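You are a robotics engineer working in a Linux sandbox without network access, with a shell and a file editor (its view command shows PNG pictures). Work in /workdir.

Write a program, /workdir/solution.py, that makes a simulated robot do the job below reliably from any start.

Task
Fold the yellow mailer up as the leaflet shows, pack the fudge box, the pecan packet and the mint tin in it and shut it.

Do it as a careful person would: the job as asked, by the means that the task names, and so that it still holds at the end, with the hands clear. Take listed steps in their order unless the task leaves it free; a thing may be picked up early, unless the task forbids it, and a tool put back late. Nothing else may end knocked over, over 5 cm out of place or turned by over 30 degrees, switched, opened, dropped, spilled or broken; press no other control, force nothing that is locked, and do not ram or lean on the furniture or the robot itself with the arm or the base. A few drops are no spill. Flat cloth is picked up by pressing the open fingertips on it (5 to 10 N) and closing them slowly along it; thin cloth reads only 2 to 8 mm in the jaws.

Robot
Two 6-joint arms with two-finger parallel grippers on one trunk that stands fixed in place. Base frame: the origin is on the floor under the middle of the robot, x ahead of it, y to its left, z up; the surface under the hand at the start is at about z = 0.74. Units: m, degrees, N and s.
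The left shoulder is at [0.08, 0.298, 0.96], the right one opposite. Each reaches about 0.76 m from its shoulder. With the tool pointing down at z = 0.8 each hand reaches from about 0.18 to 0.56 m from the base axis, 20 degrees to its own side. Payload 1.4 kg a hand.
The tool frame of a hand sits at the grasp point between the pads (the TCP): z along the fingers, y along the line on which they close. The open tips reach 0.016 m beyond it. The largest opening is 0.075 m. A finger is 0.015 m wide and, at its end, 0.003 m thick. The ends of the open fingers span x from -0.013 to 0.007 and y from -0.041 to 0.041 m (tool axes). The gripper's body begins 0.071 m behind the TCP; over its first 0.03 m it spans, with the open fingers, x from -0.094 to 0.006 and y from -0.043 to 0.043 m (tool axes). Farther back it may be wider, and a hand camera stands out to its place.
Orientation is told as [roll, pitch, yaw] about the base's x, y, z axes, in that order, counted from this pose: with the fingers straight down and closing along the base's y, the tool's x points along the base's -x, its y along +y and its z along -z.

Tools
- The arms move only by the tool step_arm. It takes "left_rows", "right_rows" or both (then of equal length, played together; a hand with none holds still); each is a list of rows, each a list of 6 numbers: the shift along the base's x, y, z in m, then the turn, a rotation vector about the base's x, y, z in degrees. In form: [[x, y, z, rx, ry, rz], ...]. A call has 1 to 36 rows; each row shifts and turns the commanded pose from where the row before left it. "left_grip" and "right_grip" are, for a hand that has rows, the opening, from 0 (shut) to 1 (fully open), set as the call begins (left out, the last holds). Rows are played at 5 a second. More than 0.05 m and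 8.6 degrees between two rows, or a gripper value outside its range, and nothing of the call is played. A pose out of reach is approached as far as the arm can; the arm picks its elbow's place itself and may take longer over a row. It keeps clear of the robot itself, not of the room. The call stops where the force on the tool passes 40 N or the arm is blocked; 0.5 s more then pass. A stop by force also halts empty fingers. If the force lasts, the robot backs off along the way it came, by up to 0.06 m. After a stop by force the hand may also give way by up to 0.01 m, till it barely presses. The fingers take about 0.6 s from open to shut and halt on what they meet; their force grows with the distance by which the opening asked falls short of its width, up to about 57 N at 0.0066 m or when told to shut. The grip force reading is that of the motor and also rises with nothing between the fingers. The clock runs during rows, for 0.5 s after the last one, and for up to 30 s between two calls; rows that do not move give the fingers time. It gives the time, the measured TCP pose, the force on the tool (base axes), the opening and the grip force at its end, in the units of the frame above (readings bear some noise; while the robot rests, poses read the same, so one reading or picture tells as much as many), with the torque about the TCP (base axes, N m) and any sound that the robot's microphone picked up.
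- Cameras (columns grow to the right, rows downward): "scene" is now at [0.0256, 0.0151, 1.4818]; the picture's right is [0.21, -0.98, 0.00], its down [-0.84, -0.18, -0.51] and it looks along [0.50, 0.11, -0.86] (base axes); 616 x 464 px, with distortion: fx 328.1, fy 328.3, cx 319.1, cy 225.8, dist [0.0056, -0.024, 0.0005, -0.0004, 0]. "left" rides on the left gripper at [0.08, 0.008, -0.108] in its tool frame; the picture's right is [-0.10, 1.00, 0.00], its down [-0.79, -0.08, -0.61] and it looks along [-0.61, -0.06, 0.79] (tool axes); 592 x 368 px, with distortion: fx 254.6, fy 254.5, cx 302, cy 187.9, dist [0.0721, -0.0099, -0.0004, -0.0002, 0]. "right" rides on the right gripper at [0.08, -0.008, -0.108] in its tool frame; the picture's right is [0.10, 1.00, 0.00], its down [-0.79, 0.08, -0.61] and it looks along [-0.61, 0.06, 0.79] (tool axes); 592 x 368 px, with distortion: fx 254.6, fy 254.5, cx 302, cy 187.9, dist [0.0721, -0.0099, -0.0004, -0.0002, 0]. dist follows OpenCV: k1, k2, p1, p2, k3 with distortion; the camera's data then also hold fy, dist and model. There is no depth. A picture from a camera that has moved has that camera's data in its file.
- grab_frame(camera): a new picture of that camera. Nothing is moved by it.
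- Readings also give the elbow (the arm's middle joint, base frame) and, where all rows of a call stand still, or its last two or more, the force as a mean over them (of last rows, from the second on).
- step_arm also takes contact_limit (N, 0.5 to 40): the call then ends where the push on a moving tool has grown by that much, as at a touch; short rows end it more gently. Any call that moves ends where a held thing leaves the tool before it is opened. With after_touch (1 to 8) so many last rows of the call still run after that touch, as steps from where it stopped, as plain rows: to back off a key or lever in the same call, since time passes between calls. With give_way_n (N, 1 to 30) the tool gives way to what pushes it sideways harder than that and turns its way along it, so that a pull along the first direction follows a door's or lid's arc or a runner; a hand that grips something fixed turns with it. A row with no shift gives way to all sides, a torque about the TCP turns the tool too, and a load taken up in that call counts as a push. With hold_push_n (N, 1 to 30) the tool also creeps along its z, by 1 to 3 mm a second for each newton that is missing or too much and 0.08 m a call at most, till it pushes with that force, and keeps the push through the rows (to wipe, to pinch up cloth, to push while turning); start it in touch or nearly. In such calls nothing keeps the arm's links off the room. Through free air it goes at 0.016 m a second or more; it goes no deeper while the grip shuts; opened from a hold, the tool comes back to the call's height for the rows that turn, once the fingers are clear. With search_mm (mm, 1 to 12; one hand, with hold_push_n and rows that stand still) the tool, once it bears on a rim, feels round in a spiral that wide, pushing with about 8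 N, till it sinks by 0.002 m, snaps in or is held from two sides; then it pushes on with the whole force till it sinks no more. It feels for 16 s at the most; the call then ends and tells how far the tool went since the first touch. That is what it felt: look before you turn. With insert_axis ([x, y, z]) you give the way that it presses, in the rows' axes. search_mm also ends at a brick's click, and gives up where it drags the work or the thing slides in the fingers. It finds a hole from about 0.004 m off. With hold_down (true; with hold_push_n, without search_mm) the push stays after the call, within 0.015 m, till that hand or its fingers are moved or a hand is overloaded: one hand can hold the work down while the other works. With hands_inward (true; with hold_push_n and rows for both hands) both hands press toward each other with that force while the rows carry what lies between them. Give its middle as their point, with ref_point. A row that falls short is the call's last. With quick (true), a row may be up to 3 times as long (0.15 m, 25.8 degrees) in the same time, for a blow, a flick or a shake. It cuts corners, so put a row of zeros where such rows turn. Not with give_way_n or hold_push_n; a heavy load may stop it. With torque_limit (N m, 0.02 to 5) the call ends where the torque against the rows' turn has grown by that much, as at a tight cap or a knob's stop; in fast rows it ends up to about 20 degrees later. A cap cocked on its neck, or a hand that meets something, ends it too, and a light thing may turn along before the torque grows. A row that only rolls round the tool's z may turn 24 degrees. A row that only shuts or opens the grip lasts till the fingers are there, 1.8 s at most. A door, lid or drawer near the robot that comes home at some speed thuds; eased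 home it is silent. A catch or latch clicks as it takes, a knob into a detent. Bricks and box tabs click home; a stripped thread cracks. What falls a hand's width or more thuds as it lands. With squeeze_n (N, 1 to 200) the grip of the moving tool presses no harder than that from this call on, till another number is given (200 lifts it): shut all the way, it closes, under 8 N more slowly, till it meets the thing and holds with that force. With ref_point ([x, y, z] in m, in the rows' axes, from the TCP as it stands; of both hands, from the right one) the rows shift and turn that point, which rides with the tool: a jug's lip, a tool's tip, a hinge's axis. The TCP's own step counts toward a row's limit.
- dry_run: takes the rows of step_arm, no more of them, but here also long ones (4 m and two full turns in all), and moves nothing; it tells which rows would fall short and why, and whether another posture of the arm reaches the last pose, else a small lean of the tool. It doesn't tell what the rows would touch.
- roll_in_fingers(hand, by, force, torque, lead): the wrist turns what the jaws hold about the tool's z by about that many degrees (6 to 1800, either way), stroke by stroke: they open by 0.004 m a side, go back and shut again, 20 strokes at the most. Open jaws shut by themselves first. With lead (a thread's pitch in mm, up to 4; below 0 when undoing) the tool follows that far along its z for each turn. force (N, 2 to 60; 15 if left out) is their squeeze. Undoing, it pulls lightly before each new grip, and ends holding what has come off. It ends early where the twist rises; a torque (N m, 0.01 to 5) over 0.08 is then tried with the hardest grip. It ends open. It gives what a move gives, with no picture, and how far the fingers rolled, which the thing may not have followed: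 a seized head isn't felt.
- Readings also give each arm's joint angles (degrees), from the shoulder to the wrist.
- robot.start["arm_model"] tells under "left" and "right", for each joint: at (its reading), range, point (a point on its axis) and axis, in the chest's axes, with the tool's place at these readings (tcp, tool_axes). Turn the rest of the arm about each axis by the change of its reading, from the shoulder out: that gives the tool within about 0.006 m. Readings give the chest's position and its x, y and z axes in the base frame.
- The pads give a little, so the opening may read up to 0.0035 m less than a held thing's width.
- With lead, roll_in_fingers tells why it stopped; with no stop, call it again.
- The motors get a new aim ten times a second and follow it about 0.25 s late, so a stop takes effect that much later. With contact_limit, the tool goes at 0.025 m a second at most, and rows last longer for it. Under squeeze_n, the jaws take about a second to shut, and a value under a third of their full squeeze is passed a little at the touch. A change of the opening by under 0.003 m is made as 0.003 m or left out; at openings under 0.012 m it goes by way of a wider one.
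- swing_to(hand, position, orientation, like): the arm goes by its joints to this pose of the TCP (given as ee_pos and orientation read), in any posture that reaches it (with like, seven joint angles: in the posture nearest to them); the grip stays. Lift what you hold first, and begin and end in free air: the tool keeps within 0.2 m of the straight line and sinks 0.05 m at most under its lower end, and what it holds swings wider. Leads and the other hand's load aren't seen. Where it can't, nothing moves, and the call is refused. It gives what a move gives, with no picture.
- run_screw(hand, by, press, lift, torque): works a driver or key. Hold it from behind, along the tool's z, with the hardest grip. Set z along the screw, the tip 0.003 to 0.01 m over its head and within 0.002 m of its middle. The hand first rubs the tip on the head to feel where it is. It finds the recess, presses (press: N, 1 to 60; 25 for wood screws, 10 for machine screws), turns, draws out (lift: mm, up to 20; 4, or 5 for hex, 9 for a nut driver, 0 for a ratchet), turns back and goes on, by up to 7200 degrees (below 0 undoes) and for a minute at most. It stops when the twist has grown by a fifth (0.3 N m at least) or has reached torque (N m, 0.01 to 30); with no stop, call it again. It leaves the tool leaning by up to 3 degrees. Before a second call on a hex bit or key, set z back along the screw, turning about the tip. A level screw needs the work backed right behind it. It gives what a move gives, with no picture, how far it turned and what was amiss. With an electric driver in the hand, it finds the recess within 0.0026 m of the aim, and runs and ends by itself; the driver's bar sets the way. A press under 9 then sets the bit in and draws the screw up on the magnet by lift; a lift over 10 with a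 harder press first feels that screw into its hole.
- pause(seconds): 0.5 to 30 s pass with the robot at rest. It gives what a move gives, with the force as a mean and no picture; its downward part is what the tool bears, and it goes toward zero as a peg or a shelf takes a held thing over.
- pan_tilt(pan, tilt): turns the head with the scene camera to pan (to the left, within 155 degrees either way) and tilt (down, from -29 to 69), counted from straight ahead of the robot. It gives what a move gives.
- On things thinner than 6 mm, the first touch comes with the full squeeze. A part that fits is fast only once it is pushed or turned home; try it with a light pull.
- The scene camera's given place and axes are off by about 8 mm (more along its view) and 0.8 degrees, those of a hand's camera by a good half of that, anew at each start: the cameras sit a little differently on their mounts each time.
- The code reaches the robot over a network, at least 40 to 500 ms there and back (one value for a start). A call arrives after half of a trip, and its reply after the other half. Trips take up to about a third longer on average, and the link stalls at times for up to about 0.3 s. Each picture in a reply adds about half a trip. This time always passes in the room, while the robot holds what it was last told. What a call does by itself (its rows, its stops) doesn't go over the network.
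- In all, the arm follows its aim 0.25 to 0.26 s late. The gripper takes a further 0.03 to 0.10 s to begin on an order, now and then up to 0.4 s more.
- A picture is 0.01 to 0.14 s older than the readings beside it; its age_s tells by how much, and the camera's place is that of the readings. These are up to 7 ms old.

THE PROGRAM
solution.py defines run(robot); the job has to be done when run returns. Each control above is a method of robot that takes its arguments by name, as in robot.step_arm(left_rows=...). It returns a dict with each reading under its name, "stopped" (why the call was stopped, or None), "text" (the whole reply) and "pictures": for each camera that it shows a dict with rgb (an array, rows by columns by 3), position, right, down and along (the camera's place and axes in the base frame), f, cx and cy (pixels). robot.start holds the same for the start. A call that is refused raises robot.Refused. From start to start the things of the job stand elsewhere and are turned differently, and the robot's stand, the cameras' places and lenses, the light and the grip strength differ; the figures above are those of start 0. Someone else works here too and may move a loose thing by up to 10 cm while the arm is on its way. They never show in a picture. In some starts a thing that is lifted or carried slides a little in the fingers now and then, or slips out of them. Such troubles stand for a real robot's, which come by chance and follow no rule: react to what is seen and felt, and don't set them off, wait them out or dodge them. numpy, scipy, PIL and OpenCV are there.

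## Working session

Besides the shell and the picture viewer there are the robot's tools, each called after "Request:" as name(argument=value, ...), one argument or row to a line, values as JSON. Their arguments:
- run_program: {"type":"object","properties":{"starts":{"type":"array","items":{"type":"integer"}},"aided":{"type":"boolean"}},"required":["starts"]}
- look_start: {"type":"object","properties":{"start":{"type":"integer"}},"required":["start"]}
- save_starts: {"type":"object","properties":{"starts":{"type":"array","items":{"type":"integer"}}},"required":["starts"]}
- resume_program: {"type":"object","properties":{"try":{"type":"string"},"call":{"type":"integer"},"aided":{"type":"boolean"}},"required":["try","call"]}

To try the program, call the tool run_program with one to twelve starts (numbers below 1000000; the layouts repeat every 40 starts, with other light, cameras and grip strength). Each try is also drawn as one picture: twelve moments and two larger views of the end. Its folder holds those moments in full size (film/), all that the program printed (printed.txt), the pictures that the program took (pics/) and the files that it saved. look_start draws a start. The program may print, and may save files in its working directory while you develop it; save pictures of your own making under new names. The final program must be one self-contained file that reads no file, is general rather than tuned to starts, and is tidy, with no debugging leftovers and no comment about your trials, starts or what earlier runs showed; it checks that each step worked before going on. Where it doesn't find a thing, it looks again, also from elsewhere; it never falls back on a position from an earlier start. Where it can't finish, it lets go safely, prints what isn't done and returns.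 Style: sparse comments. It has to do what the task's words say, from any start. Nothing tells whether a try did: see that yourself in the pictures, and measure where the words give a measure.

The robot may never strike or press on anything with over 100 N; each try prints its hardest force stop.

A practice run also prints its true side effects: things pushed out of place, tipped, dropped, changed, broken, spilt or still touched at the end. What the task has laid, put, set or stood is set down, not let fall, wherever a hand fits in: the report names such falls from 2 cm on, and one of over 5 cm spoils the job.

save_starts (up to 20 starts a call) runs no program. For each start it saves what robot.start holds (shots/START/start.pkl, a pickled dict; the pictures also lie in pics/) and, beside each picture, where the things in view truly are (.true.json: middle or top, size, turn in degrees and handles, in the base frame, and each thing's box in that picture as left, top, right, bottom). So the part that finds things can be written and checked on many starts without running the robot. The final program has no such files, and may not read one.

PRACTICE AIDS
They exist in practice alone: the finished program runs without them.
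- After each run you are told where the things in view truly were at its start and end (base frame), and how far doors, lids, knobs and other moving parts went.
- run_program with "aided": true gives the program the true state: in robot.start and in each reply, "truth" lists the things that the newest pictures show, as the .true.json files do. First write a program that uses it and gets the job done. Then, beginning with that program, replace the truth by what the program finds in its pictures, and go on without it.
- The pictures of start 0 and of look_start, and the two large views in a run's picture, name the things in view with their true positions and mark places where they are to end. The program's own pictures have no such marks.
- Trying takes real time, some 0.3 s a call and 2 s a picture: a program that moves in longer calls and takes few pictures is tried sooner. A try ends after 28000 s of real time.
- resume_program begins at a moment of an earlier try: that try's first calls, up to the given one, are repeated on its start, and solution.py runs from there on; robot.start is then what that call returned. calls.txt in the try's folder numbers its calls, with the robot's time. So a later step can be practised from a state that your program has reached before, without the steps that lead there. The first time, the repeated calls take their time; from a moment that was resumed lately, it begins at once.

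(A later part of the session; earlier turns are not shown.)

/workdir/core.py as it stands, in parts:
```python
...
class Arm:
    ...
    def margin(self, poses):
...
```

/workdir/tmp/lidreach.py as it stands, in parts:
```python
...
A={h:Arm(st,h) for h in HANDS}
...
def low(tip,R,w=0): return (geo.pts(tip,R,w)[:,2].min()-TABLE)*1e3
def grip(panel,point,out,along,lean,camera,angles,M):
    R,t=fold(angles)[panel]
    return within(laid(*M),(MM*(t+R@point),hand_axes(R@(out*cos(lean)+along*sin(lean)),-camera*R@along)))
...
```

View /workdir/tmp/m.png

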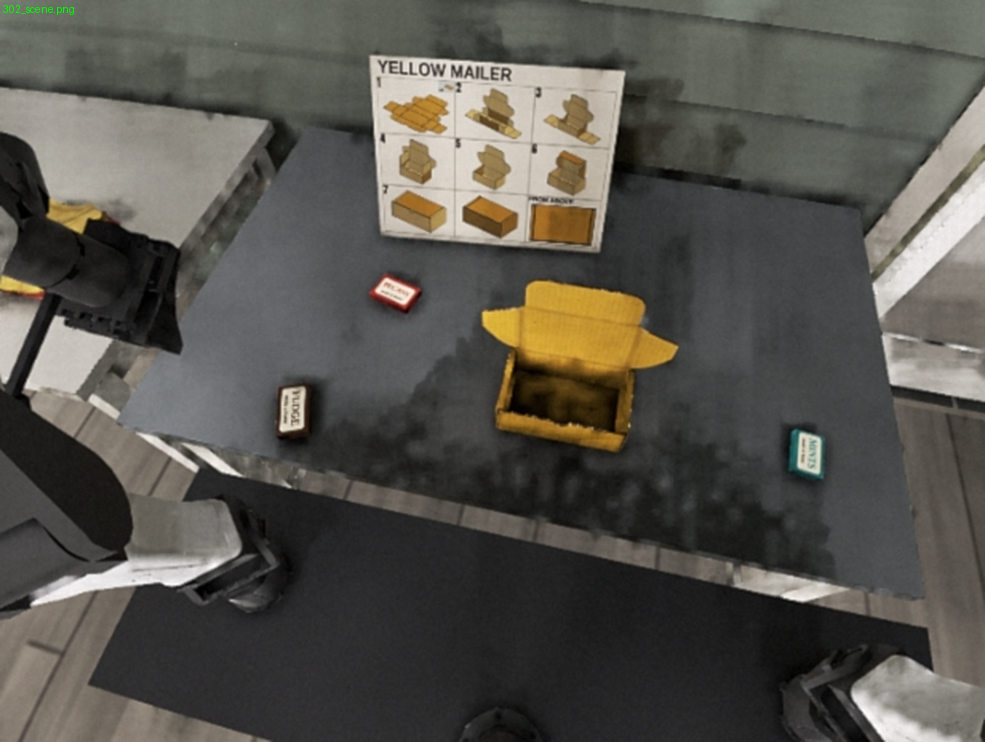

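```bash
cd /workdir; cat > tmp/lidreach2.py <<'E'
exec(open('tmp/lidreach.py').read().split("for x in")[0])
for x,yaw in ((.40,0),(.44,0),(.40,-20)):
 for L in (0,-15):
  for lean in (30,50,70):
    for cam in (1,-1):
        P=[grip('flap',np.array([56,260,0]),Y,X,lean,cam,dict(back=88,lid=L,flap=f),(x,0,yaw)) for f in range(0,131,10)]
        print('flap',x,yaw,L,lean,cam,[int(A[RIGHT].margin(P[:k])) for k in (1,7,9,10,11,12,13,14)],[int(low(*P[k])) for k in (10,12)])
E
python3 tmp/lidreach2.py
```

```text
[-148.  -88.    2.  -88.    2. -118.] [173. 118. 175.  88. 178. 118.]
flap 0.4 0 0 30 1 [9, 8, 8, -1, -1, -1, -1, -1] [102, 34]
flap 0.4 0 0 30 -1 [16, 16, 14, -1, -1, -1, -1, -1] [96, 14]
flap 0.4 0 0 50 1 [11, 11, 9, -1, -1, -1, -1, -1] [106, 63]
flap 0.4 0 0 50 -1 [35, 27, 6, -1, -1, -1, -1, -1] [97, 33]
flap 0.4 0 0 70 1 [4, 4, 4, 2, -1, -1, -1, -1] [111, 74]
flap 0.4 0 0 70 -1 [20, 20, 4, -1, -1, -1, -1, -1] [99, 49]
flap 0.4 0 -15 30 1 [-1, -1, -1, -1, -1, -1, -1, -1] [126, 83]
flap 0.4 0 -15 30 -1 [-1, -1, -1, -1, -1, -1, -1, -1] [132, 74]
flap 0.4 0 -15 50 1 [13, 12, 12, 12, 4, -1, -1, -1] [121, 92]
flap 0.4 0 -15 50 -1 [-1, -1, -1, -1, -1, -1, -1, -1] [129, 77]
flap 0.4 0 -15 70 1 [5, 5, 5, 5, 5, 1, -1, -1] [115, 100]
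flap 0.4 0 -15 70 -1 [17, 17, 17, 15, 0, -1, -1, -1] [125, 81]
flap 0.44 0 0 30 1 [11, 10, 10, -1, -1, -1, -1, -1] [102, 34]
flap 0.44 0 0 30 -1 [3, 3, 3, -1, -1, -1, -1, -1] [96, 14]
flap 0.44 0 0 50 1 [12, 12, 12, 0, -1, -1, -1, -1] [106, 63]
flap 0.44 0 0 50 -1 [27, 27, 11, -1, -1, -1, -1, -1] [97, 33]
flap 0.44 0 0 70 1 [6, 6, 6, 6, 0, -1, -1, -1] [111, 74]
flap 0.44 0 0 70 -1 [20, 20, 11, -1, -1, -1, -1, -1] [99, 49]
flap 0.44 0 -15 30 1 [-1, -1, -1, -1, -1, -1, -1, -1] [126, 83]
flap 0.44 0 -15 30 -1 [-1, -1, -1, -1, -1, -1, -1, -1] [132, 74]
flap 0.44 0 -15 50 1 [-1, -1, -1, -1, -1, -1, -1, -1] [121, 92]
flap 0.44 0 -15 50 -1 [-1, -1, -1, -1, -1, -1, -1, -1] [129, 77]
flap 0.44 0 -15 70 1 [7, 7, 7, 7, 7, 7, -1, -1] [115, 100]
flap 0.44 0 -15 70 -1 [15, 15, 15, 15, 7, -1, -1, -1] [125, 81]
flap 0.4 -20 0 30 1 [-1, -1, -1, -1, -1, -1, -1, -1] [102, 34]
flap 0.4 -20 0 30 -1 [34, 20, 10, -1, -1, -1, -1, -1] [96, 14]
flap 0.4 -20 0 50 1 [-1, -1, -1, -1, -1, -1, -1, -1] [106, 63]
flap 0.4 -20 0 50 -1 [50, 23, 5, -1, -1, -1, -1, -1] [97, 33]
flap 0.4 -20 0 70 1 [-1, -1, -1, -1, -1, -1, -1, -1] [111, 74]
flap 0.4 -20 0 70 -1 [35, 16, -1, -1, -1, -1, -1, -1] [99, 49]
flap 0.4 -20 -15 30 1 [-1, -1, -1, -1, -1, -1, -1, -1] [126, 83]
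flap 0.4 -20 -15 30 -1 [10, 10, 10, 10, 8, -1, -1, -1] [132, 74]
flap 0.4 -20 -15 50 1 [-1, -1, -1, -1, -1, -1, -1, -1] [121, 92]
flap 0.4 -20 -15 50 -1 [39, 35, 23, 15, -1, -1, -1, -1] [129, 77]
flap 0.4 -20 -15 70 1 [-1, -1, -1, -1, -1, -1, -1, -1] [115, 100]
flap 0.4 -20 -15 70 -1 [26, 26, 16, 2, -1, -1, -1, -1] [125, 81]
```

```bash
cd /workdir; ls; wc -l core.py see.py sight.py steps.py dbg.py geo.py fake.py solution.py; cat core.py
```

```text
__pycache__
core.py
dbg.py
dev.py
dev2.py
fake.py
geo.py
kin.py
model.py
mont.py
old
pics
runs
see.py
shots
sight.py
solution.py
start0
steps.py
tmp
vis0.py
  246 core.py
  197 see.py
  116 sight.py
  388 steps.py
   56 dbg.py
   43 geo.py
   28 fake.py
   17 solution.py
 1091 total
import re

import cv2
import numpy as np
from scipy.spatial.transform import Rotation

LEFT, RIGHT = 'left', 'right'
HANDS = (LEFT, RIGHT)
OTHER = {LEFT: RIGHT, RIGHT: LEFT}
SIGN = {LEFT: -1, RIGHT: 1}
X, Y, Z = np.eye(3)
DOWN = np.diag([-1., 1., -1.])
TIP = np.array([-.002, 0, .016])
JOINTS = [0, 1, 3, 4, 5, 6]
FRICTION = np.radians([.28, 1.05, .82, .7, .7, .75])
STIFFNESS = np.array([80, 80, 80, 10, 10, 10.])


class Trouble(Exception):
    pass


class OutOfReach(Trouble):
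    pass


def cos(deg):
    return np.cos(np.radians(deg))


def sin(deg):
    return np.sin(np.radians(deg))


def wrap(deg, period=360):
    return (deg + period / 2) % period - period / 2


def unit(v):
    return np.asarray(v, float) / np.linalg.norm(v)


def rotation(v):
    return cv2.Rodrigues(np.asarray(v, float))[0]


def turn(axis, deg):
    return rotation(np.radians(deg) * np.asarray(axis, float))


def rotvec(R):
    v = np.array([R[2, 1] - R[1, 2], R[0, 2] - R[2, 0], R[1, 0] - R[0, 1]]) / 2
    s = np.linalg.norm(v)
    return v if s < 1e-9 else v * np.arctan2(s, (np.trace(R) - 1) / 2) / s


class Chain:
    """An arm's kinematics; error holds its joints' offsets and the shift and turn of its shoulder."""

    def __init__(self, start, name, error=np.zeros(12)):
        model = start['arm_model'][name]
        chest = np.array(start['chest axes']).T
        C, shoulder = rotation(error[9:]) @ chest, np.array(model['point'][0])
        origin = start['chest position'] + chest @ shoulder + error[6:9]
        self.q0 = np.radians(np.array(model['at'])[JOINTS]) - error[:6]
        self.low, self.high = np.radians(np.array(model['range'])[JOINTS]).T
        self.points = (np.array(model['point'])[JOINTS] - shoulder) @ C.T + origin
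        self.axes = [unit(C @ a) for a in np.array(model['axis'])[JOINTS]]
        self.R0 = Rotation.from_matrix(C @ np.array(model['tool_axes']).T).as_matrix()
        self.tip0 = C @ (model['tcp'] - shoulder) + origin + self.R0 @ TIP

    def forward(self, q):
        R, t, axes, points = np.eye(3), np.zeros(3), [], []
        for axis, point, angle in zip(self.axes, self.points, q - self.q0):
            axes.append(R @ axis)
            points.append(R @ point + t)
            R = R @ rotation(axis * angle)
            t = points[-1] - R @ point
        tip = R @ self.tip0 + t
        return tip, R @ self.R0, np.array(axes), np.cross(axes, tip - points)

    def solve(self, tip, R, q, slack=0., weight=.2):
        low, high = self.low - slack, self.high + slack
        for _ in range(40):
            p, Rq, axes, levers = self.forward(q)
            error = np.r_[tip - p, weight * rotvec(R @ Rq.T)]
            J = np.hstack([levers, weight * axes])
            for _ in range(3):
                dq = np.linalg.solve(J @ J.T + 1e-5 * np.eye(6), J @ error)
                stuck = (q <= low) & (dq < 0) | (q >= high) & (dq > 0)
                if not stuck.any():
                    break
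                J[stuck] = 0
            if error @ error < 1e-10 or np.abs(dq).max() < 1e-5:
                break
            q = np.clip(q + dq * min(1, .4 / np.abs(dq).max()), low, high)
        return q, np.linalg.norm(error)

    def nearly(self, tip, R, q):
        """A posture that reaches the point, with the hand turned a little otherwise where it has to be."""
        exact, error = self.solve(tip, R, q)
        if error > 5e-4:
            exact, error = self.solve(tip, R, q, -.02, .02)
        if error > .005:
            raise OutOfReach(f'a hand cannot reach {np.round(tip, 3)}')
        return exact


class Arm:
    """One arm as its motors read and as it really stands, and the aim that it was last given."""

    def __init__(self, start, name):
        self.name = name
        self.read = self.real = Chain(start, name)
        self.rest(start)

    def rest(self, reply):
        self.command, self.q, self.drag, self.force = self.pose(reply), self.joints(reply), np.zeros(6), np.zeros(6)

    def pose(self, reply):
        R = Rotation.from_euler('xyz', reply[self.name + '_orientation'], degrees=True).as_matrix() @ DOWN
        return np.array(reply[self.name + '_ee_pos']), R

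    def joints(self, reply):
        p, R = self.pose(reply)
        return self.read.solve(p + R @ TIP, R, np.radians(np.array(reply[self.name + '_joint angles'])[JOINTS]), .1)[0]

    def place(self, q=None):
        return self.real.forward(self.q if q is None else q)[:2]

    def posture(self, tip, R):
        for seed in (self.q, np.radians([0, 40, 80, 40, 90, 0]), np.radians([0, 40, 60, 40, 90 + 40 * SIGN[self.name], 0])):
            q, error = self.real.solve(tip, R, seed)
            if error < 5e-4:
                return q
        raise OutOfReach(f'the {self.name} hand cannot reach {np.round(tip, 3)}')

    def room(self, q):
        """How far a posture is from the joints' ends in degrees, and from the robot's body in like measure."""
        tip, R = self.place(q)
        wrist, camera = tip - .2 * R[:, 2], tip + R @ [.083, 0, -.128]
        gaps = tip[0] - .21, wrist[0] - .185, camera[0] - .14, np.linalg.norm((wrist - self.real.points[0])[:2]) - .175
        return min(np.degrees(np.r_[q - self.real.low, self.real.high - q, q[2] - .4, 1.1 + SIGN[self.name] * q[0]]).min(), 400 * min(gaps))

    def margin(self, poses):
        try:
            q, least = self.posture(*poses[0][:2]), 90
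        except OutOfReach:
            return -1
        for pose in poses:
            q, error = self.real.solve(*pose[:2], q)
            least = min(least, self.room(q) if error < 5e-4 else -1)
        return least

    def aim(self, q, drag, force):
        """The TCP command that holds posture q against the joints' friction and pushes with this force."""
        axes, levers = self.real.forward(q)[2:]
        q = q + FRICTION * drag + np.hstack([levers, axes]) @ force / STIFFNESS
        tip, R = self.read.forward(np.clip(q, self.read.low + .002, self.read.high - .002))[:2]
        return tip - R @ TIP, R


class Body:
    """Moves the fingertips along waypoints (tip, axes, force); None keeps what was."""

    def __init__(self, robot):
        self.robot = robot
        self.reply = robot.start
        self.loaded = False
        self.arm = {h: Arm(robot.start, h) for h in HANDS}

    def call(self, name, **args):
        reply = getattr(self.robot, name)(**args)
        self.reply = {**self.reply, **reply}
        return self.reply

    def felt(self, hand):
        arm = self.arm[hand]
        return arm.place(arm.joints(self.reply))

    def tip(self, hand):
        return self.felt(hand)[0]

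    def trace(self, hand, waypoints, step):
        arm = self.arm[hand]
        q, (tip, R), force, track = arm.q, arm.place(), arm.force, []
        for waypoint in waypoints:
            goal = [old if new is None else np.array(new, float) for new, old in zip(list(waypoint) + [None] * 2, (tip, R, force))]
            swing, goal[2] = rotvec(goal[1] @ R.T), np.r_[goal[2], 0, 0, 0][:6]
            n = int(max(np.linalg.norm(goal[0] - tip) / step, np.linalg.norm(swing) / .1, np.linalg.norm(goal[2] - force) / 3) - .01) + 1
            for u in np.arange(1, n + 1) / n:
                q = arm.real.nearly(tip + u * (goal[0] - tip), rotation(u * swing) @ R, q)
                track.append((q, force + u * (goal[2] - force)))
            tip, R, force = goal
        return track

    def move(self, hand, *waypoints, step=.03, hold=0, **options):
        return self.play({hand: self.trace(hand, waypoints, step)}, hold, **{(f'{hand}_grip' if k == 'grip' else k): v for k, v in options.items()})

    def swing(self, hand, tip, R, shift=0):
        """The way to a pose, or to a place so far from it, by the joints, as a track."""
        arm = self.arm[hand]
        goal = arm.real.nearly(tip + shift, R, arm.posture(tip, R))
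        start, R0 = arm.place()
        n = int(max(np.abs(goal - arm.q).max() / .13, np.linalg.norm(tip + shift - start) / .04, np.linalg.norm(rotvec(R @ R0.T)) / .12)) + 1
        return [(arm.q + (goal - arm.q) * k / n, np.zeros(6)) for k in range(1, n + 1)]

    def play(self, tracks, hold=0, **options):
        length = max(map(len, tracks.values())) + hold
        states = {h: [(self.arm[h].q, self.arm[h].drag, self.arm[h].force, self.arm[h].command)] for h in tracks}
        for i in range(length):
            new = {}
            for h, track in tracks.items():
                q, force = track[min(i, len(track) - 1)]
                last = states[h][-1]
                drag = np.clip(last[1] + (q - last[0]) / np.radians(.15), -1, 1)
                p, R = self.arm[h].aim(q, drag, force)
                new[h] = q, drag, force, p - last[3][0], rotvec(R @ last[3][1].T)
            parts = int(max(max(np.linalg.norm(s[3]) / .049, np.linalg.norm(s[4]) / .146) for s in new.values())) + 1
            for h, (q, drag, force, shift, swing) in new.items():
                for _ in range(parts):
                    p, R = states[h][-1][3]
                    states[h].append((q, drag, force, (p + shift / parts, rotation(swing / parts) @ R)))
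        count = len(next(iter(states.values()))) - 1
        for first in range(0, count, 36):
            last = min(first + 36, count)
            for h, track in states.items():
                poses = [s[3] for s in track[first:last + 1]]
                options[h + '_rows'] = [np.r_[b[0] - a[0], np.degrees(rotvec(b[1] @ a[1].T))].tolist() for a, b in zip(poses, poses[1:])]
                arm = self.arm[h]
                arm.q, arm.drag, arm.force, arm.command = track[last]
            self.call('step_arm', **options)
            short, slipped = 'out of reach' in self.reply['text'], re.search(r'row (\d+).*left the tool', self.reply['text'])
            if slipped and not self.loaded:
                done = min(first + int(slipped[1]), count)
                for h, track in states.items():
                    arm = self.arm[h]
                    arm.q, arm.drag, arm.force, arm.command = *track[done][:3], arm.pose(self.reply)
                return self.play({h: [(s[0], s[2]) for s in track[done:]] for h, track in states.items()}, **options)
            if short or self.reply['stopped']:
                for h in tracks:
                    self.arm[h].rest(self.reply)
                if short or 'contact_limit' not in options:
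                    raise Trouble(self.reply['stopped'] or 'a move fell short')
                break
        return self.reply
```

```bash
cd /workdir; cat steps.py; cat dbg.py; cat solution.py
```

```text
from sight import *

END = {'back': 1, 'front': -1}
FACING = {'back': 0, 'front': 180}
SIDE_WAY = (160, 66, 50), (134, 80, 60), (108, 87, 72), (90, 92, 85)
WALL_WAY = (35, 0, 55), (32, 15, 52), (28, 30, 48), (22, 45, 36), (16, 60, 22), (11, 75, 10), (7, 90, 0), (2, 115, -3), (-3, 147, -10)


def laid(x, y, yaw):
    """The mailer's frame for a place on the table; at yaw 0 its lid points away from the robot."""
    return np.array([x, y, TABLE]), turn(Z, yaw - 90)


def within(frame, pose):
    return frame[0] + frame[1] @ pose[0], frame[1] @ pose[1]


def between(stages, steps):
    stages = np.array(stages, float)
    for a, b in zip(stages, stages[1:]):
        n = int(np.abs((b - a) / steps).max()) + 1
        yield from (a + (b - a) * k / n for k in range(1, n + 1))


class Flap:
    """A panel as something to take hold of: a point of its crease, the ways out from it and along it, and its length."""

    def __init__(self, panel, side, crease, out, along, length):
        self.panel, self.side, self.length = panel, side, MM * length
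        self.crease, self.out, self.along = MM * np.r_[crease, 0], out, along
        self.parent = PANELS[panel][0]

    def grip(self, bent, up=0, lean=28, camera=1):
        """The pinch on it in the mailer's frame, with itself and its parent folded by these angles."""
        R, t = fold({self.parent: up, self.panel: bent})[self.panel]
        tip = self.crease + (self.length - .019) * self.out + MM * (2 + lean / 6) * self.along
        return MM * t + R @ tip, hand_axes(R @ (self.out * cos(lean) + self.along * sin(lean)), -camera * R @ self.along)


EARS = {(side, wall): Flap(f'{side} {wall} ear', side, (90 * s, 82 * end), s * X, end * Y, 48.3) for side, s in SIGN.items() for wall, end in END.items()}
FRONTS = [Flap('front', side, (38 * s, -54), -Y, s * X, 65) for side, s in SIGN.items()]
HOLDS = {side: Flap('front', side, (56 * s, -54), -Y, s * X, 65) for side, s in SIGN.items()}
LINERS = {side: Flap(side + ' liner', side, (165.1 * s, -27), s * X, Y, 62.9) for side, s in SIGN.items()}


def span_pose(hinge, inward, camera, lean, roll, width, push=0):
    """Open jaws across a flat panel: one fingertip stays just behind its crease and bears the push."""
    T = turn(np.cross(Z, inward), roll)
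    lever = T @ inward * (width / 2 + .0015)
    tip = hinge + .0015 * inward + (.0007 + .006 * sin(abs(lean))) * Z - lever
    return tip, T @ hand_axes(Z * cos(lean) + camera * sin(lean), camera), np.r_[-push * Z, np.cross(lever, -push * Z)]


class Job(Sight):
    def point(self, side, x, y, z):
        """A point of the mailer's frame in mm, with x toward that side."""
        return self.t + MM * self.vector(side, x, y, z)

    def vector(self, side, x, y, z):
        return self.R @ [SIGN[side] * x, y, z]

    def axes(self, side, elevation, azimuth, camera=(0, -1, 0)):
        return hand_axes(self.vector(side, *slope(elevation, azimuth)), self.vector(side, *camera))

    def placed(self, pose):
        return within((self.t, self.R), pose)

    def lay(self, near=0):
        return np.array([*self.t[:2], near + wrap(self.yaw() + 90 - near)])

    def width(self, hand):
        return self.reply[hand + '_grip_width']

    def hover(self, hand, tip, R, width, shift):
        self.play({hand: self.swing(hand, tip, R, shift)}, **{hand + '_grip': width / .075})

    def lift(self, hand, *shifts):
        self.arm[hand].q = self.arm[hand].joints(self.reply)
        self.move(hand, (None, None, 0 * Z), *[(self.tip(hand) + shift,) for shift in shifts])

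    def release(self, hand, width=.03, back=.05):
        self.move(hand, (None, None, 0 * Z), hold=1)
        self.move(hand, (None,), grip=width / .075, hold=3)
        tip, R = self.arm[hand].place()
        self.move(hand, (tip - back * R[:, 2],))

    def span(self, hand, place, length, top=36):
        """Catches a flat panel's edge with one finger and rolls it up, so that it stays raised a little."""
        wide = min(.075, length + .016)
        behind, level = (wide - length) / 2, -np.degrees(.0035 / wide)
        place = place[0] + behind * place[1], *place[1:]
        tip, R, _ = span_pose(*place, level, wide)
        self.hover(hand, tip, R, wide, .08 * Z)
        self.move(hand, (tip + .011 * Z, R), step=.02, hold=1)
        self.move(hand, span_pose(*place, level, wide, 1), span_pose(*place, level, wide, 12), step=.004, hold=1)
        held = 0
        for _ in range(5):
            self.move(hand, span_pose(*place, level, length + behind, 12), step=.002, hold=6, grip=(length - .012) / .075, squeeze_n=8)
            width = self.width(hand)
            self.say('caught', hand)
            self.move(hand, *[span_pose(*place, a, width, 12) for a in np.linspace(0, top, 6)], step=.01)
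            self.say('rolled', hand)
            held += self.reply[hand + '_gripper_force'] > 2
            self.move(hand, span_pose(*place, top, wide, 12), grip=wide / .075, step=.01, hold=2)
            if held == 2:
                break
            self.move(hand, span_pose(*place, level, wide, 12), step=.01, hold=1)
        self.lift(hand, .012 * Z, .06 * Z - .03 * place[1])
        self.say('spanned', hand)

    def span_place(self, flap, camera, lean):
        return self.t + self.R @ flap.crease, -self.R @ flap.out, camera * self.R @ flap.along, lean

    def plan_span(self, flap):
        """The best margin, hand and place for spanning that panel."""
        plans = []
        for hand in HANDS:
            for camera in (-1, 1):
                for lean in (0, 8, -8, 16):
                    place = self.span_place(flap, camera, lean)
                    poses = [span_pose(*place, roll, flap.length - .012) for roll in (-3, 18, 36)]
                    poses.append((poses[-1][0] + .05 * Z, poses[-1][1]))
                    plans.append((min(self.arm[hand].margin(poses), 25) - abs(lean) / 4, hand, place))
        return max(plans, key=lambda plan: plan[0])

    def first_bend(self, flap):
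        """The angle at which a panel is pinched: the hand has to clear the table."""
        return max(self.angles[flap.panel], 22 if self.angles.get(flap.parent, 0) > 25 else 55)

    def take(self, hand, flap, lean=28, camera=1):
        """Raises a panel if need be, brings one finger under it and pinches it."""
        up = self.angles.get(flap.parent, 0)
        if up < 25 and self.angles[flap.panel] < 12:
            _, spanner, place = self.plan_span(flap)
            self.away(OTHER[spanner])
            self.span(spanner, place, flap.length)
            if spanner != hand:
                self.away(spanner)
            self.locate()
        raised = self.angles[flap.panel]
        tip, R = self.placed(flap.grip(self.first_bend(flap), up, lean, camera))
        if up > 25 or raised > 36:
            return self.pinch(hand, tip, R, .045)
        out = self.R @ flap.out
        edge = self.t + self.R @ flap.crease + flap.length * (out * cos(raised) + Z * sin(raised))
        middle = edge - .019 * (out * cos(55) + Z * sin(55)) + .0225 * (Z * cos(55) - out * sin(55))
        start = tip + out * ((middle - tip) @ out) + Z * (max(middle[2], TABLE + .015) - tip[2])
        way = out + Z * max(0, raised - 20) / 23
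        self.hover(hand, start, R, .045, .03 * way + .04 * Z)
        self.move(hand, (start + .03 * way, R), (start,), step=.008, hold=1)
        self.say('scooped', hand)
        self.move(hand, (tip,), grip=0, squeeze_n=200, step=.003, hold=4)
        self.say('pinched', hand)
        return self.width(hand) > .001

    def pinch(self, hand, tip, R, width=.04):
        self.hover(hand, tip, R, width, .02 * Z - .04 * R[:, 2])
        self.move(hand, (tip - .04 * R[:, 2], R), (tip,), step=.01, hold=1)
        self.move(hand, (None,), grip=0, squeeze_n=200, hold=4)
        self.say('pinched', hand)
        return self.width(hand) > .001

    def carry(self, hand, grip, stages, push=0):
        """Leads the pinched mailer through stages: x, y, yaw and the angles that the grip takes."""
        steps = [.02, .02, 6, 6, 6][:len(stages[0])]
        self.move(hand, *[(*within(laid(*s[:3]), grip(*s[3:])), -push * Z) for s in between(stages, steps)], hold=1)
        self.t, self.R = laid(*stages[-1][:3])

    def outline(self):
        frames = fold(self.angles)
        return MM * np.concatenate([frames[name][1] + panel[3] @ frames[name][0].T for name, panel in PANELS.items()])

    def lane(self, yaw, x, outline):
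        """The place nearest to x at which the mailer, so turned, is clear of the robot and the leaflet."""
        reach = outline @ laid(0, 0, yaw)[1][0]
        return min(max(x, .12 - reach.min()), self.leaflet - .015 - reach.max())

    def plan_carry(self, hand, grip, goal):
        """How much of the way to the goal would be left and its cost, and the stages that this hand can lead it through."""
        here, outline, arm, plans = self.lay(), self.outline(), self.arm[hand], []
        try:
            first = arm.posture(*self.placed(grip))
        except OutOfReach:
            return (np.inf, 0), []
        for swing in (goal[2] - here[2]) % 360 - np.array([0, 360]):
            for x, y in ((.38, 0), (.34, 0), (.36, .05), (.36, -.05)):
                yaws = np.linspace(here[2], here[2] + swing, int(abs(swing) / 15) + 2)
                stages = [here, *[(self.lane(yaw, x, outline), y, yaw) for yaw in yaws], (*goal[:2], yaws[-1])]
                q, least, done = first, 20, [here]
                for stage in between(stages, (.04, .04, 15)):
                    q, error = arm.real.solve(*within(laid(*stage), grip), q)
                    room = arm.room(q) if error < 5e-4 else 0
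                    if room < 7:
                        break
                    least = min(least, room)
                    done.append(stage)
                left = abs(wrap(done[-1][2] - goal[2])) + 400 * np.linalg.norm(done[-1][:2] - goal[:2])
                plans.append(((round(left / 5), abs(swing) / 20 + 40 * abs(y) - least), done))
        return min(plans, key=lambda plan: plan[0])

    def wall_start(self, hand, wall):
        yaw = FACING[wall] - SIGN[hand] * WALL_WAY[0][0]
        return np.array([self.lane(yaw, .42 if wall == 'front' else .39, self.outline()), .06 * SIGN[hand], yaw])

    def ears(self, wall):
        """The ear by which each hand may raise this wall; its other ear has to stay flat."""
        sides = [side for side in HANDS if self.angles[f'{OTHER[side]} {wall} ear'] < 8]
        return {side if wall == 'back' else OTHER[side]: EARS[side, wall] for side in sides}

    def flap_room(self, hand, flap, lean=28, camera=1, bends=()):
        up = self.angles.get(flap.parent, 0)
        poses = [self.placed(flap.grip(bent, up, lean, camera)) for bent in (self.first_bend(flap), *bends)]
        room = self.arm[hand].margin([(poses[0][0] - .04 * poses[0][1][:, 2] + .02 * Z, poses[0][1]), *poses])
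        if room < 3 or up > 25 or self.angles[flap.panel] > 12:
            return room
        on_table = (self.t + self.R @ (flap.crease + (flap.length + .012) * flap.out))[0] > self.leaflet - .43
        return min(room, self.plan_span(flap)[0] + 2) if on_table else -1

    def wall_way(self, hand, wall):
        start, goal, s, now = self.lay(FACING[wall]), self.wall_start(hand, wall), SIGN[hand], self.angles[wall]
        way = [(np.interp(up, [30, 90], [goal[0], .42]), s * np.interp(up, [0, 90], [.06, .04]), FACING[wall] - s * yaw, up, bent) for yaw, up, bent in WALL_WAY]
        return [(*start, now, self.first_bend(self.ears(wall)[hand])), *[stage for stage in way if stage[3] > now - 5]]

    def ready_hand(self, wall):
        """The hand that can raise this wall from where the mailer lies."""
        for hand, ear in self.ears(wall).items():
            way = self.wall_way(hand, wall)
            poses = [within(laid(*s[:3]), ear.grip(s[4], s[3])) for s in between(way, (.04, .04, 15, 15, 15))]
            if abs(way[0][2] - way[1][2]) < 40 and self.flap_room(hand, ear) > 6 and self.arm[hand].margin(poses) > 4:
                return hand

    def lead(self, wall):
        """Takes the mailer by a flap toward a place from which this wall is raised."""
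        plans = []
        flaps = [*FRONTS, *self.ears('back').values(), *self.ears('front').values()] if self.angles['front'] < 25 else FRONTS
        for flap in flaps:
            goals = [self.wall_start(hand, wall) for hand, ear in self.ears(wall).items() if flap.parent != wall or flap is ear]
            cost = 6 * (flap.panel == 'front') + 8 * (self.angles[flap.panel] < 12)
            for hand in HANDS:
                for lean in (0, -18, 18):
                    for camera in (1, -1):
                        if self.flap_room(hand, flap, lean, camera, (70, 85)) > 5:
                            for goal in goals:
                                (left, effort), stages = self.plan_carry(hand, flap.grip(85, 0, lean, camera), goal)
                                plans.append(((left, effort + cost), stages, hand, flap, lean, camera))
        if not plans:
            raise Trouble('no flap of the mailer is within reach')
        score, stages, hand, flap, lean, camera = min(plans, key=lambda plan: plan[0])
        self.note('lead', score, np.round(stages[-1], 2), hand, flap.panel, lean, camera)
        self.take(hand, flap, lean, camera)
        self.carry(hand, lambda bent: flap.grip(bent, 0, lean, camera), [(*stages[0], self.first_bend(flap)), *[(*stage, 85) for stage in stages]])
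        self.angles[flap.panel] = max(self.angles[flap.panel], 42)
        self.let_go(hand)

    def let_go(self, hand):
        self.say('let go', hand)
        self.release(hand, .04)
        self.away(hand)
        self.locate()

    def raise_wall(self, wall):
        """By one of its ears, bends a wall well over and brings it back; the hand keeps hold."""
        for _ in range(5):
            hand = self.ready_hand(wall)
            if hand:
                break
            self.lead(wall)
        else:
            raise Trouble('the mailer could not be turned')
        ear, s = self.ears(wall)[hand], SIGN[hand]
        self.take(hand, ear)
        stages = self.wall_way(hand, wall)
        grip = lambda up, bent: ear.grip(bent, up)
        self.carry(hand, grip, stages, 2)
        self.say('top', hand)
        self.carry(hand, grip, [*stages[:-4:-1], (.40, -.06 * s, 180 - 15 * s, 82, 0) if wall == 'front' else (.40, 0, 0, 75, 0)], 0)
        self.angles.update({wall: 80 if wall == 'front' else 75, ear.panel: 5})
        self.say('back', hand)
        return hand

    def sweep(self, hand, wall):
        """Pushes an ear in with the fingertips, as far as its crease goes."""
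        s, end, up = SIGN[hand], END[wall], self.angles[wall]

        def pose(bent, gap=0):
            R, t = fold({wall: up, f'{hand} {wall} ear': bent})[f'{hand} {wall} ear']
            tip = MM * (t + R @ [s * 124, end * 70, -4 - gap])
            return self.t + self.R @ tip, self.axes(hand, 55, end * np.interp(bent, [0, 140], [10, -20]), (-1, -.6, .8))
        tip, R = pose(0, 16)
        self.hover(hand, tip, R, 0, self.vector(hand, .045, 0, .07))
        self.move(hand, (tip + self.vector(hand, .045, 0, .005), R), (tip,), step=.015)
        self.say('behind', hand)
        self.move(hand, *map(pose, range(0, 91, 10)), step=.01)
        self.say('90', hand)
        self.move(hand, *map(pose, range(100, 151, 10)), step=.01, hold=1)
        self.say('swept', hand)
        self.move(hand, pose(120, 6), (self.point(hand, 125, end * 18, 30),), (self.point(hand, 160, end * 18, 90),), step=.02)
        self.say('out', hand)

    def hold_front(self, hand, goal=(.40, 0, 0)):
        """Takes the front wall, brings the mailer to its place and holds it down with that wall upright."""
        flap = HOLDS[hand]
        self.take(hand, flap, 28, -1)
        self.carry(hand, lambda bent: flap.grip(bent, 0, 28, -1), [(*self.lay(), self.first_bend(flap)), (*self.lay(), 88), (*goal, 88)])
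        self.press(hand, 6)
        self.locate()
        self.say('held', hand)

    def press(self, hand, force):
        self.move(hand, (None, None, -force * Z), hold=1)

    def side_pose(self, hand, x, z, elevation=90, lean=28):
        """A pose whose jaws close across the hand's own side of the mailer."""
        back = cos(lean) * slope(elevation, 0) - sin(lean) * Y
        return self.point(hand, x, np.interp(z, [20, 50], [-12, -22]), z), hand_axes(self.vector(hand, *back), self.vector(hand, 0, -1, 0))

    def side_way(self, hand, *stages, **options):
        self.move(hand, *[self.side_pose(hand, *stage) for stage in stages], **{'step': .012, **options})

    def stand(self, hand):
        """Stands a side up between the open jaws and pinches it together with the front ear."""
        self.hover(hand, *self.side_pose(hand, 225, 23, 42), .045, .06 * Z)
        self.side_way(hand, (225, 23, 42), (197, 23, 42))
        self.say('under', hand)
        self.side_way(hand, (179, 41, 45), (147, 61, 52), (116, 67, 68, 30), (94, 63, 85, 38), (92, 51, 90, 38), step=.015)
        self.say('stood', hand)
        self.move(hand, (None,), grip=0, squeeze_n=200, hold=4)
        self.say('pinched', hand)

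    def crease_side(self, hand):
        """Stands a side up and lets it spring back half way; from there it cannot lever the ears up."""
        self.hover(hand, *self.side_pose(hand, 240, 6, 42), 0, .06 * Z)
        self.side_way(hand, (240, 6, 42), (216, 6, 42), step=.01)
        self.side_way(hand, (199, 24, 43), (180, 46, 46), *SIDE_WAY, step=.015, hold=3)
        self.say('stood', hand)
        self.side_way(hand, SIDE_WAY[1], (185, 75, 55), (205, 140, 60), step=.02)

    def right_back(self, hand):
        """Brings the back wall upright by its ear; the other side, pressed against its other ear, keeps it so."""
        ear = EARS[hand, 'back']
        up, bent = self.angles['back'], self.angles[ear.panel]
        self.hover(hand, *self.placed(ear.grip(bent, up, 42)), .03, .085 * Z)
        self.move(hand, self.placed(ear.grip(bent, up, 42)), step=.012)
        self.move(hand, (None,), grip=0, squeeze_n=14, hold=5)
        self.say('pinched', hand)
        self.move(hand, *[self.placed(ear.grip(88, a, 42)) for a in np.linspace(up, 90, 6)], (None, None, self.vector(hand, 0, -1.5, -2)), step=.008, hold=1)
        self.say('upright', hand)
        self.move(OTHER[hand], (None, None, self.vector(OTHER[hand], -4, 0, -11)), hold=2)
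        self.release(hand, .025, .07)
        self.move(hand, self.side_pose(hand, 130, 150, 70))

    def roll(self, hand):
        """Stands a half raised side up and rolls its liner over the ears, down between the open jaws."""
        self.side_way(hand, (215, 140, 50), (215, 60, 46), grip=0, step=.03)
        self.side_way(hand, *SIDE_WAY, step=.015)
        self.say('stood', hand)
        self.side_way(hand, (88, 92), grip=.044 / .075, squeeze_n=200, hold=1)
        self.side_way(hand, (82, 78), (80, 64), (80, 50, 92), step=.008)
        self.say('down', hand)
        self.side_way(hand, (77, 32, 95), (80, 20, 96), (86, 19, 96), step=.006)
        self.say('low', hand)

    def lock(self, hand):
        """Squeezes the liner's tabs over their slots, then eases off under a push, which drags them in."""
        for squeeze in (30, 45):
            self.move(hand, (None,), grip=0, squeeze_n=squeeze, hold=7)
            self.say('squeezed', hand)
            if self.width(hand) < .014:
                break
        self.press(hand, 11)
        self.move(hand, (None,), grip=(self.width(hand) + .002) / .075, squeeze_n=200, hold=4)
        self.say('eased', hand)
        self.move(hand, (None, None, 0 * Z), grip=.4, hold=1)
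        self.side_way(hand, (88, 110), step=.03)

    def seat(self, hand):
        tip, R = self.point(hand, 88, -20, 70), self.axes(hand, 80, -90, (1, 0, 0))
        self.hover(hand, tip, R, 0, .03 * Z)
        self.move(hand, (tip,), (None, None, -16 * Z), step=.01, hold=2)
        self.say('seated', hand)
        self.lift(hand, .04 * Z)

    def hold_side(self, hand):
        self.hover(hand, *self.side_pose(hand, 90, 48), .035, .06 * Z)
        self.side_way(hand, (90, 48))
        self.move(hand, (None,), grip=0, squeeze_n=20, hold=5)
        self.press(hand, 8)
        self.say('holds', hand)
import sys,pickle,glob,os
from core import *
from dev import tsum
np.set_printoptions(precision=4,suppress=True,linewidth=200)
def readlog(d):
    f=open(sorted(glob.glob(f'/workdir/runs/{d}*/log.pkl'))[0],'rb'); o=[]
    while True:
        try: o.append(pickle.load(f))
        except EOFError: return o
class Dbg:
    def dinit(s,resume=None):
        s.n=0; s.log=open('log.pkl','wb'); s.fake=type(s.robot).__name__=='Fake'
        if resume:
            L=readlog(resume[0]); last=[e for e in L if e['n']<=resume[1]][-1]
            pickle.dump(last,s.log)
            s.__dict__.update(last['d']); s.n=resume[1]
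            for a in s.arm.values(): a.force=np.r_[a.force,0,0,0][:6]
            if s.fake:
                for h in HANDS: s.robot.c[h]=list(s.arm[h].command); s.robot.q[h]=s.arm[h].q
    def dump(s,name='state',a=None):
        d={k:v for k,v in s.__dict__.items() if k not in('robot','log','n','fake')}; d['reply']={k:v for k,v in s.reply.items() if k!='pictures'}
        pickle.dump(dict(n=s.n,name=name,args=a,d=d),s.log); s.log.flush()
    def call(s,name,**a):
        T={t['name']:t for t in s.reply.get('truth',[])}
        if name!='grab_frame' and s.n: s.dump() if False else None
        r=super().call(name,**a); s.n+=1
        s.dump(name,a)
        if name=='grab_frame' and not s.fake:
            p=r['pictures'][a['camera']]; pickle.dump(p,open(f"p{s.n:03d}_{a['camera']}.pkl",'wb'))
        ex=' '.join(l for l in r['text'].split('\n') if not l.startswith(('time','left_','right_','chest','head','left joints','right joints')))
        if ex.strip() and name!='grab_frame': print(f'  <{s.n}>',ex[:200])
        return r
    def say(s,tag,*hs):
        o=f'[{s.n}] {tag} '
        for h in hs:
            t=s.tip(h); e=s.arm[h].place()[0]-t; F=np.array(s.reply[h+'_force'])
            if hasattr(s,'R'): t,e,F=s.R.T@(t-s.t),s.R.T@e,s.R.T@F
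            o+=f'{h[0]}{np.round(t*1e3).astype(int)} e{np.round(e*1e3).astype(int)} F{np.round(F).astype(int)} w{s.reply[h+"_grip_width"]*1e3:.1f}/{s.reply[h+"_gripper_force"]:.0f} '.replace('  ',' ').replace('  ',' ').replace('[ ','[')
        print(o,'|',tsum(s.reply)); s.dump()
    def truthpose(s):
        for t in s.reply.get('truth',[]):
            if t['name']=='yellow mailer': return np.array([*t['centre'][:2],.74]),turn(Z,t['yaw'])
    def setgauge(s):
        if s.truthpose(): t,R=s.truthpose(); G=s.R@R.T; s.gauge=(s.t-G@t,G)
    def truthframe(s):
        if s.truthpose() and not s.fake: t,R=s.truthpose(); s.t,s.R=s.gauge[0]+s.gauge[1]@t,s.gauge[1]@R
    def note(s,*a): print(*[np.round(np.array(x,float),2) if isinstance(x,(tuple,np.ndarray)) else x for x in a])
    def locate(s):
        s.call('grab_frame',camera='scene'); s.truthframe(); s.truthangles()
    def truthangles(s):
        if not hasattr(s,'angles'): s.angles={n:0. for n in NAMES.values()}
        if not s.fake:
            for t in s.reply.get('truth',[]):
                if t['name'][14:] in NAMES: s.angles[NAMES[t['name'][14:]]]=t['now']
NAMES={'front wall':'front','back wall':'back','lid':'lid','tuck flap':'flap'}
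for h in HANDS: NAMES.update({f'{h} front ear':f'{h} front ear',f'{h} back ear':f'{h} back ear',f'{h} outer wall':f'{h} wall',f'{h} wall top':f'{h} rim',f'{h} inner wall':f'{h} liner',f'{h} lid wing':f'{h} wing'})
import sys; sys.path.insert(0,'/workdir')
from dbg import *
from steps import *
class B(Dbg,Job):
    pass
def run(robot):
    b=B(robot); b.dinit(('062',231)); k='left'; h='right'
    b.side_way(h, (77, 32, 95), (80, 20, 96), (86,19,96), step=.006, hold=1); b.say('low',h)
    b.move(h, (None,), grip=0, squeeze_n=24, hold=8); b.say('squeezed', h)
    b.press(h,11); b.say('p',h)
    width=b.width(h)
    for more in (.002, .005):
        b.move(h, (None,), grip=(width + more) / .075, squeeze_n=200, hold=4)
        b.say('eased', h)
    b.move(h, (None,None,0*Z), grip=.4, hold=1)
    b.side_way(h, (88, 110), step=.03); b.say('up',h)
    b.seat(h); b.release(k,.035,.06); b.away(); b.locate(); b.say('end')
```

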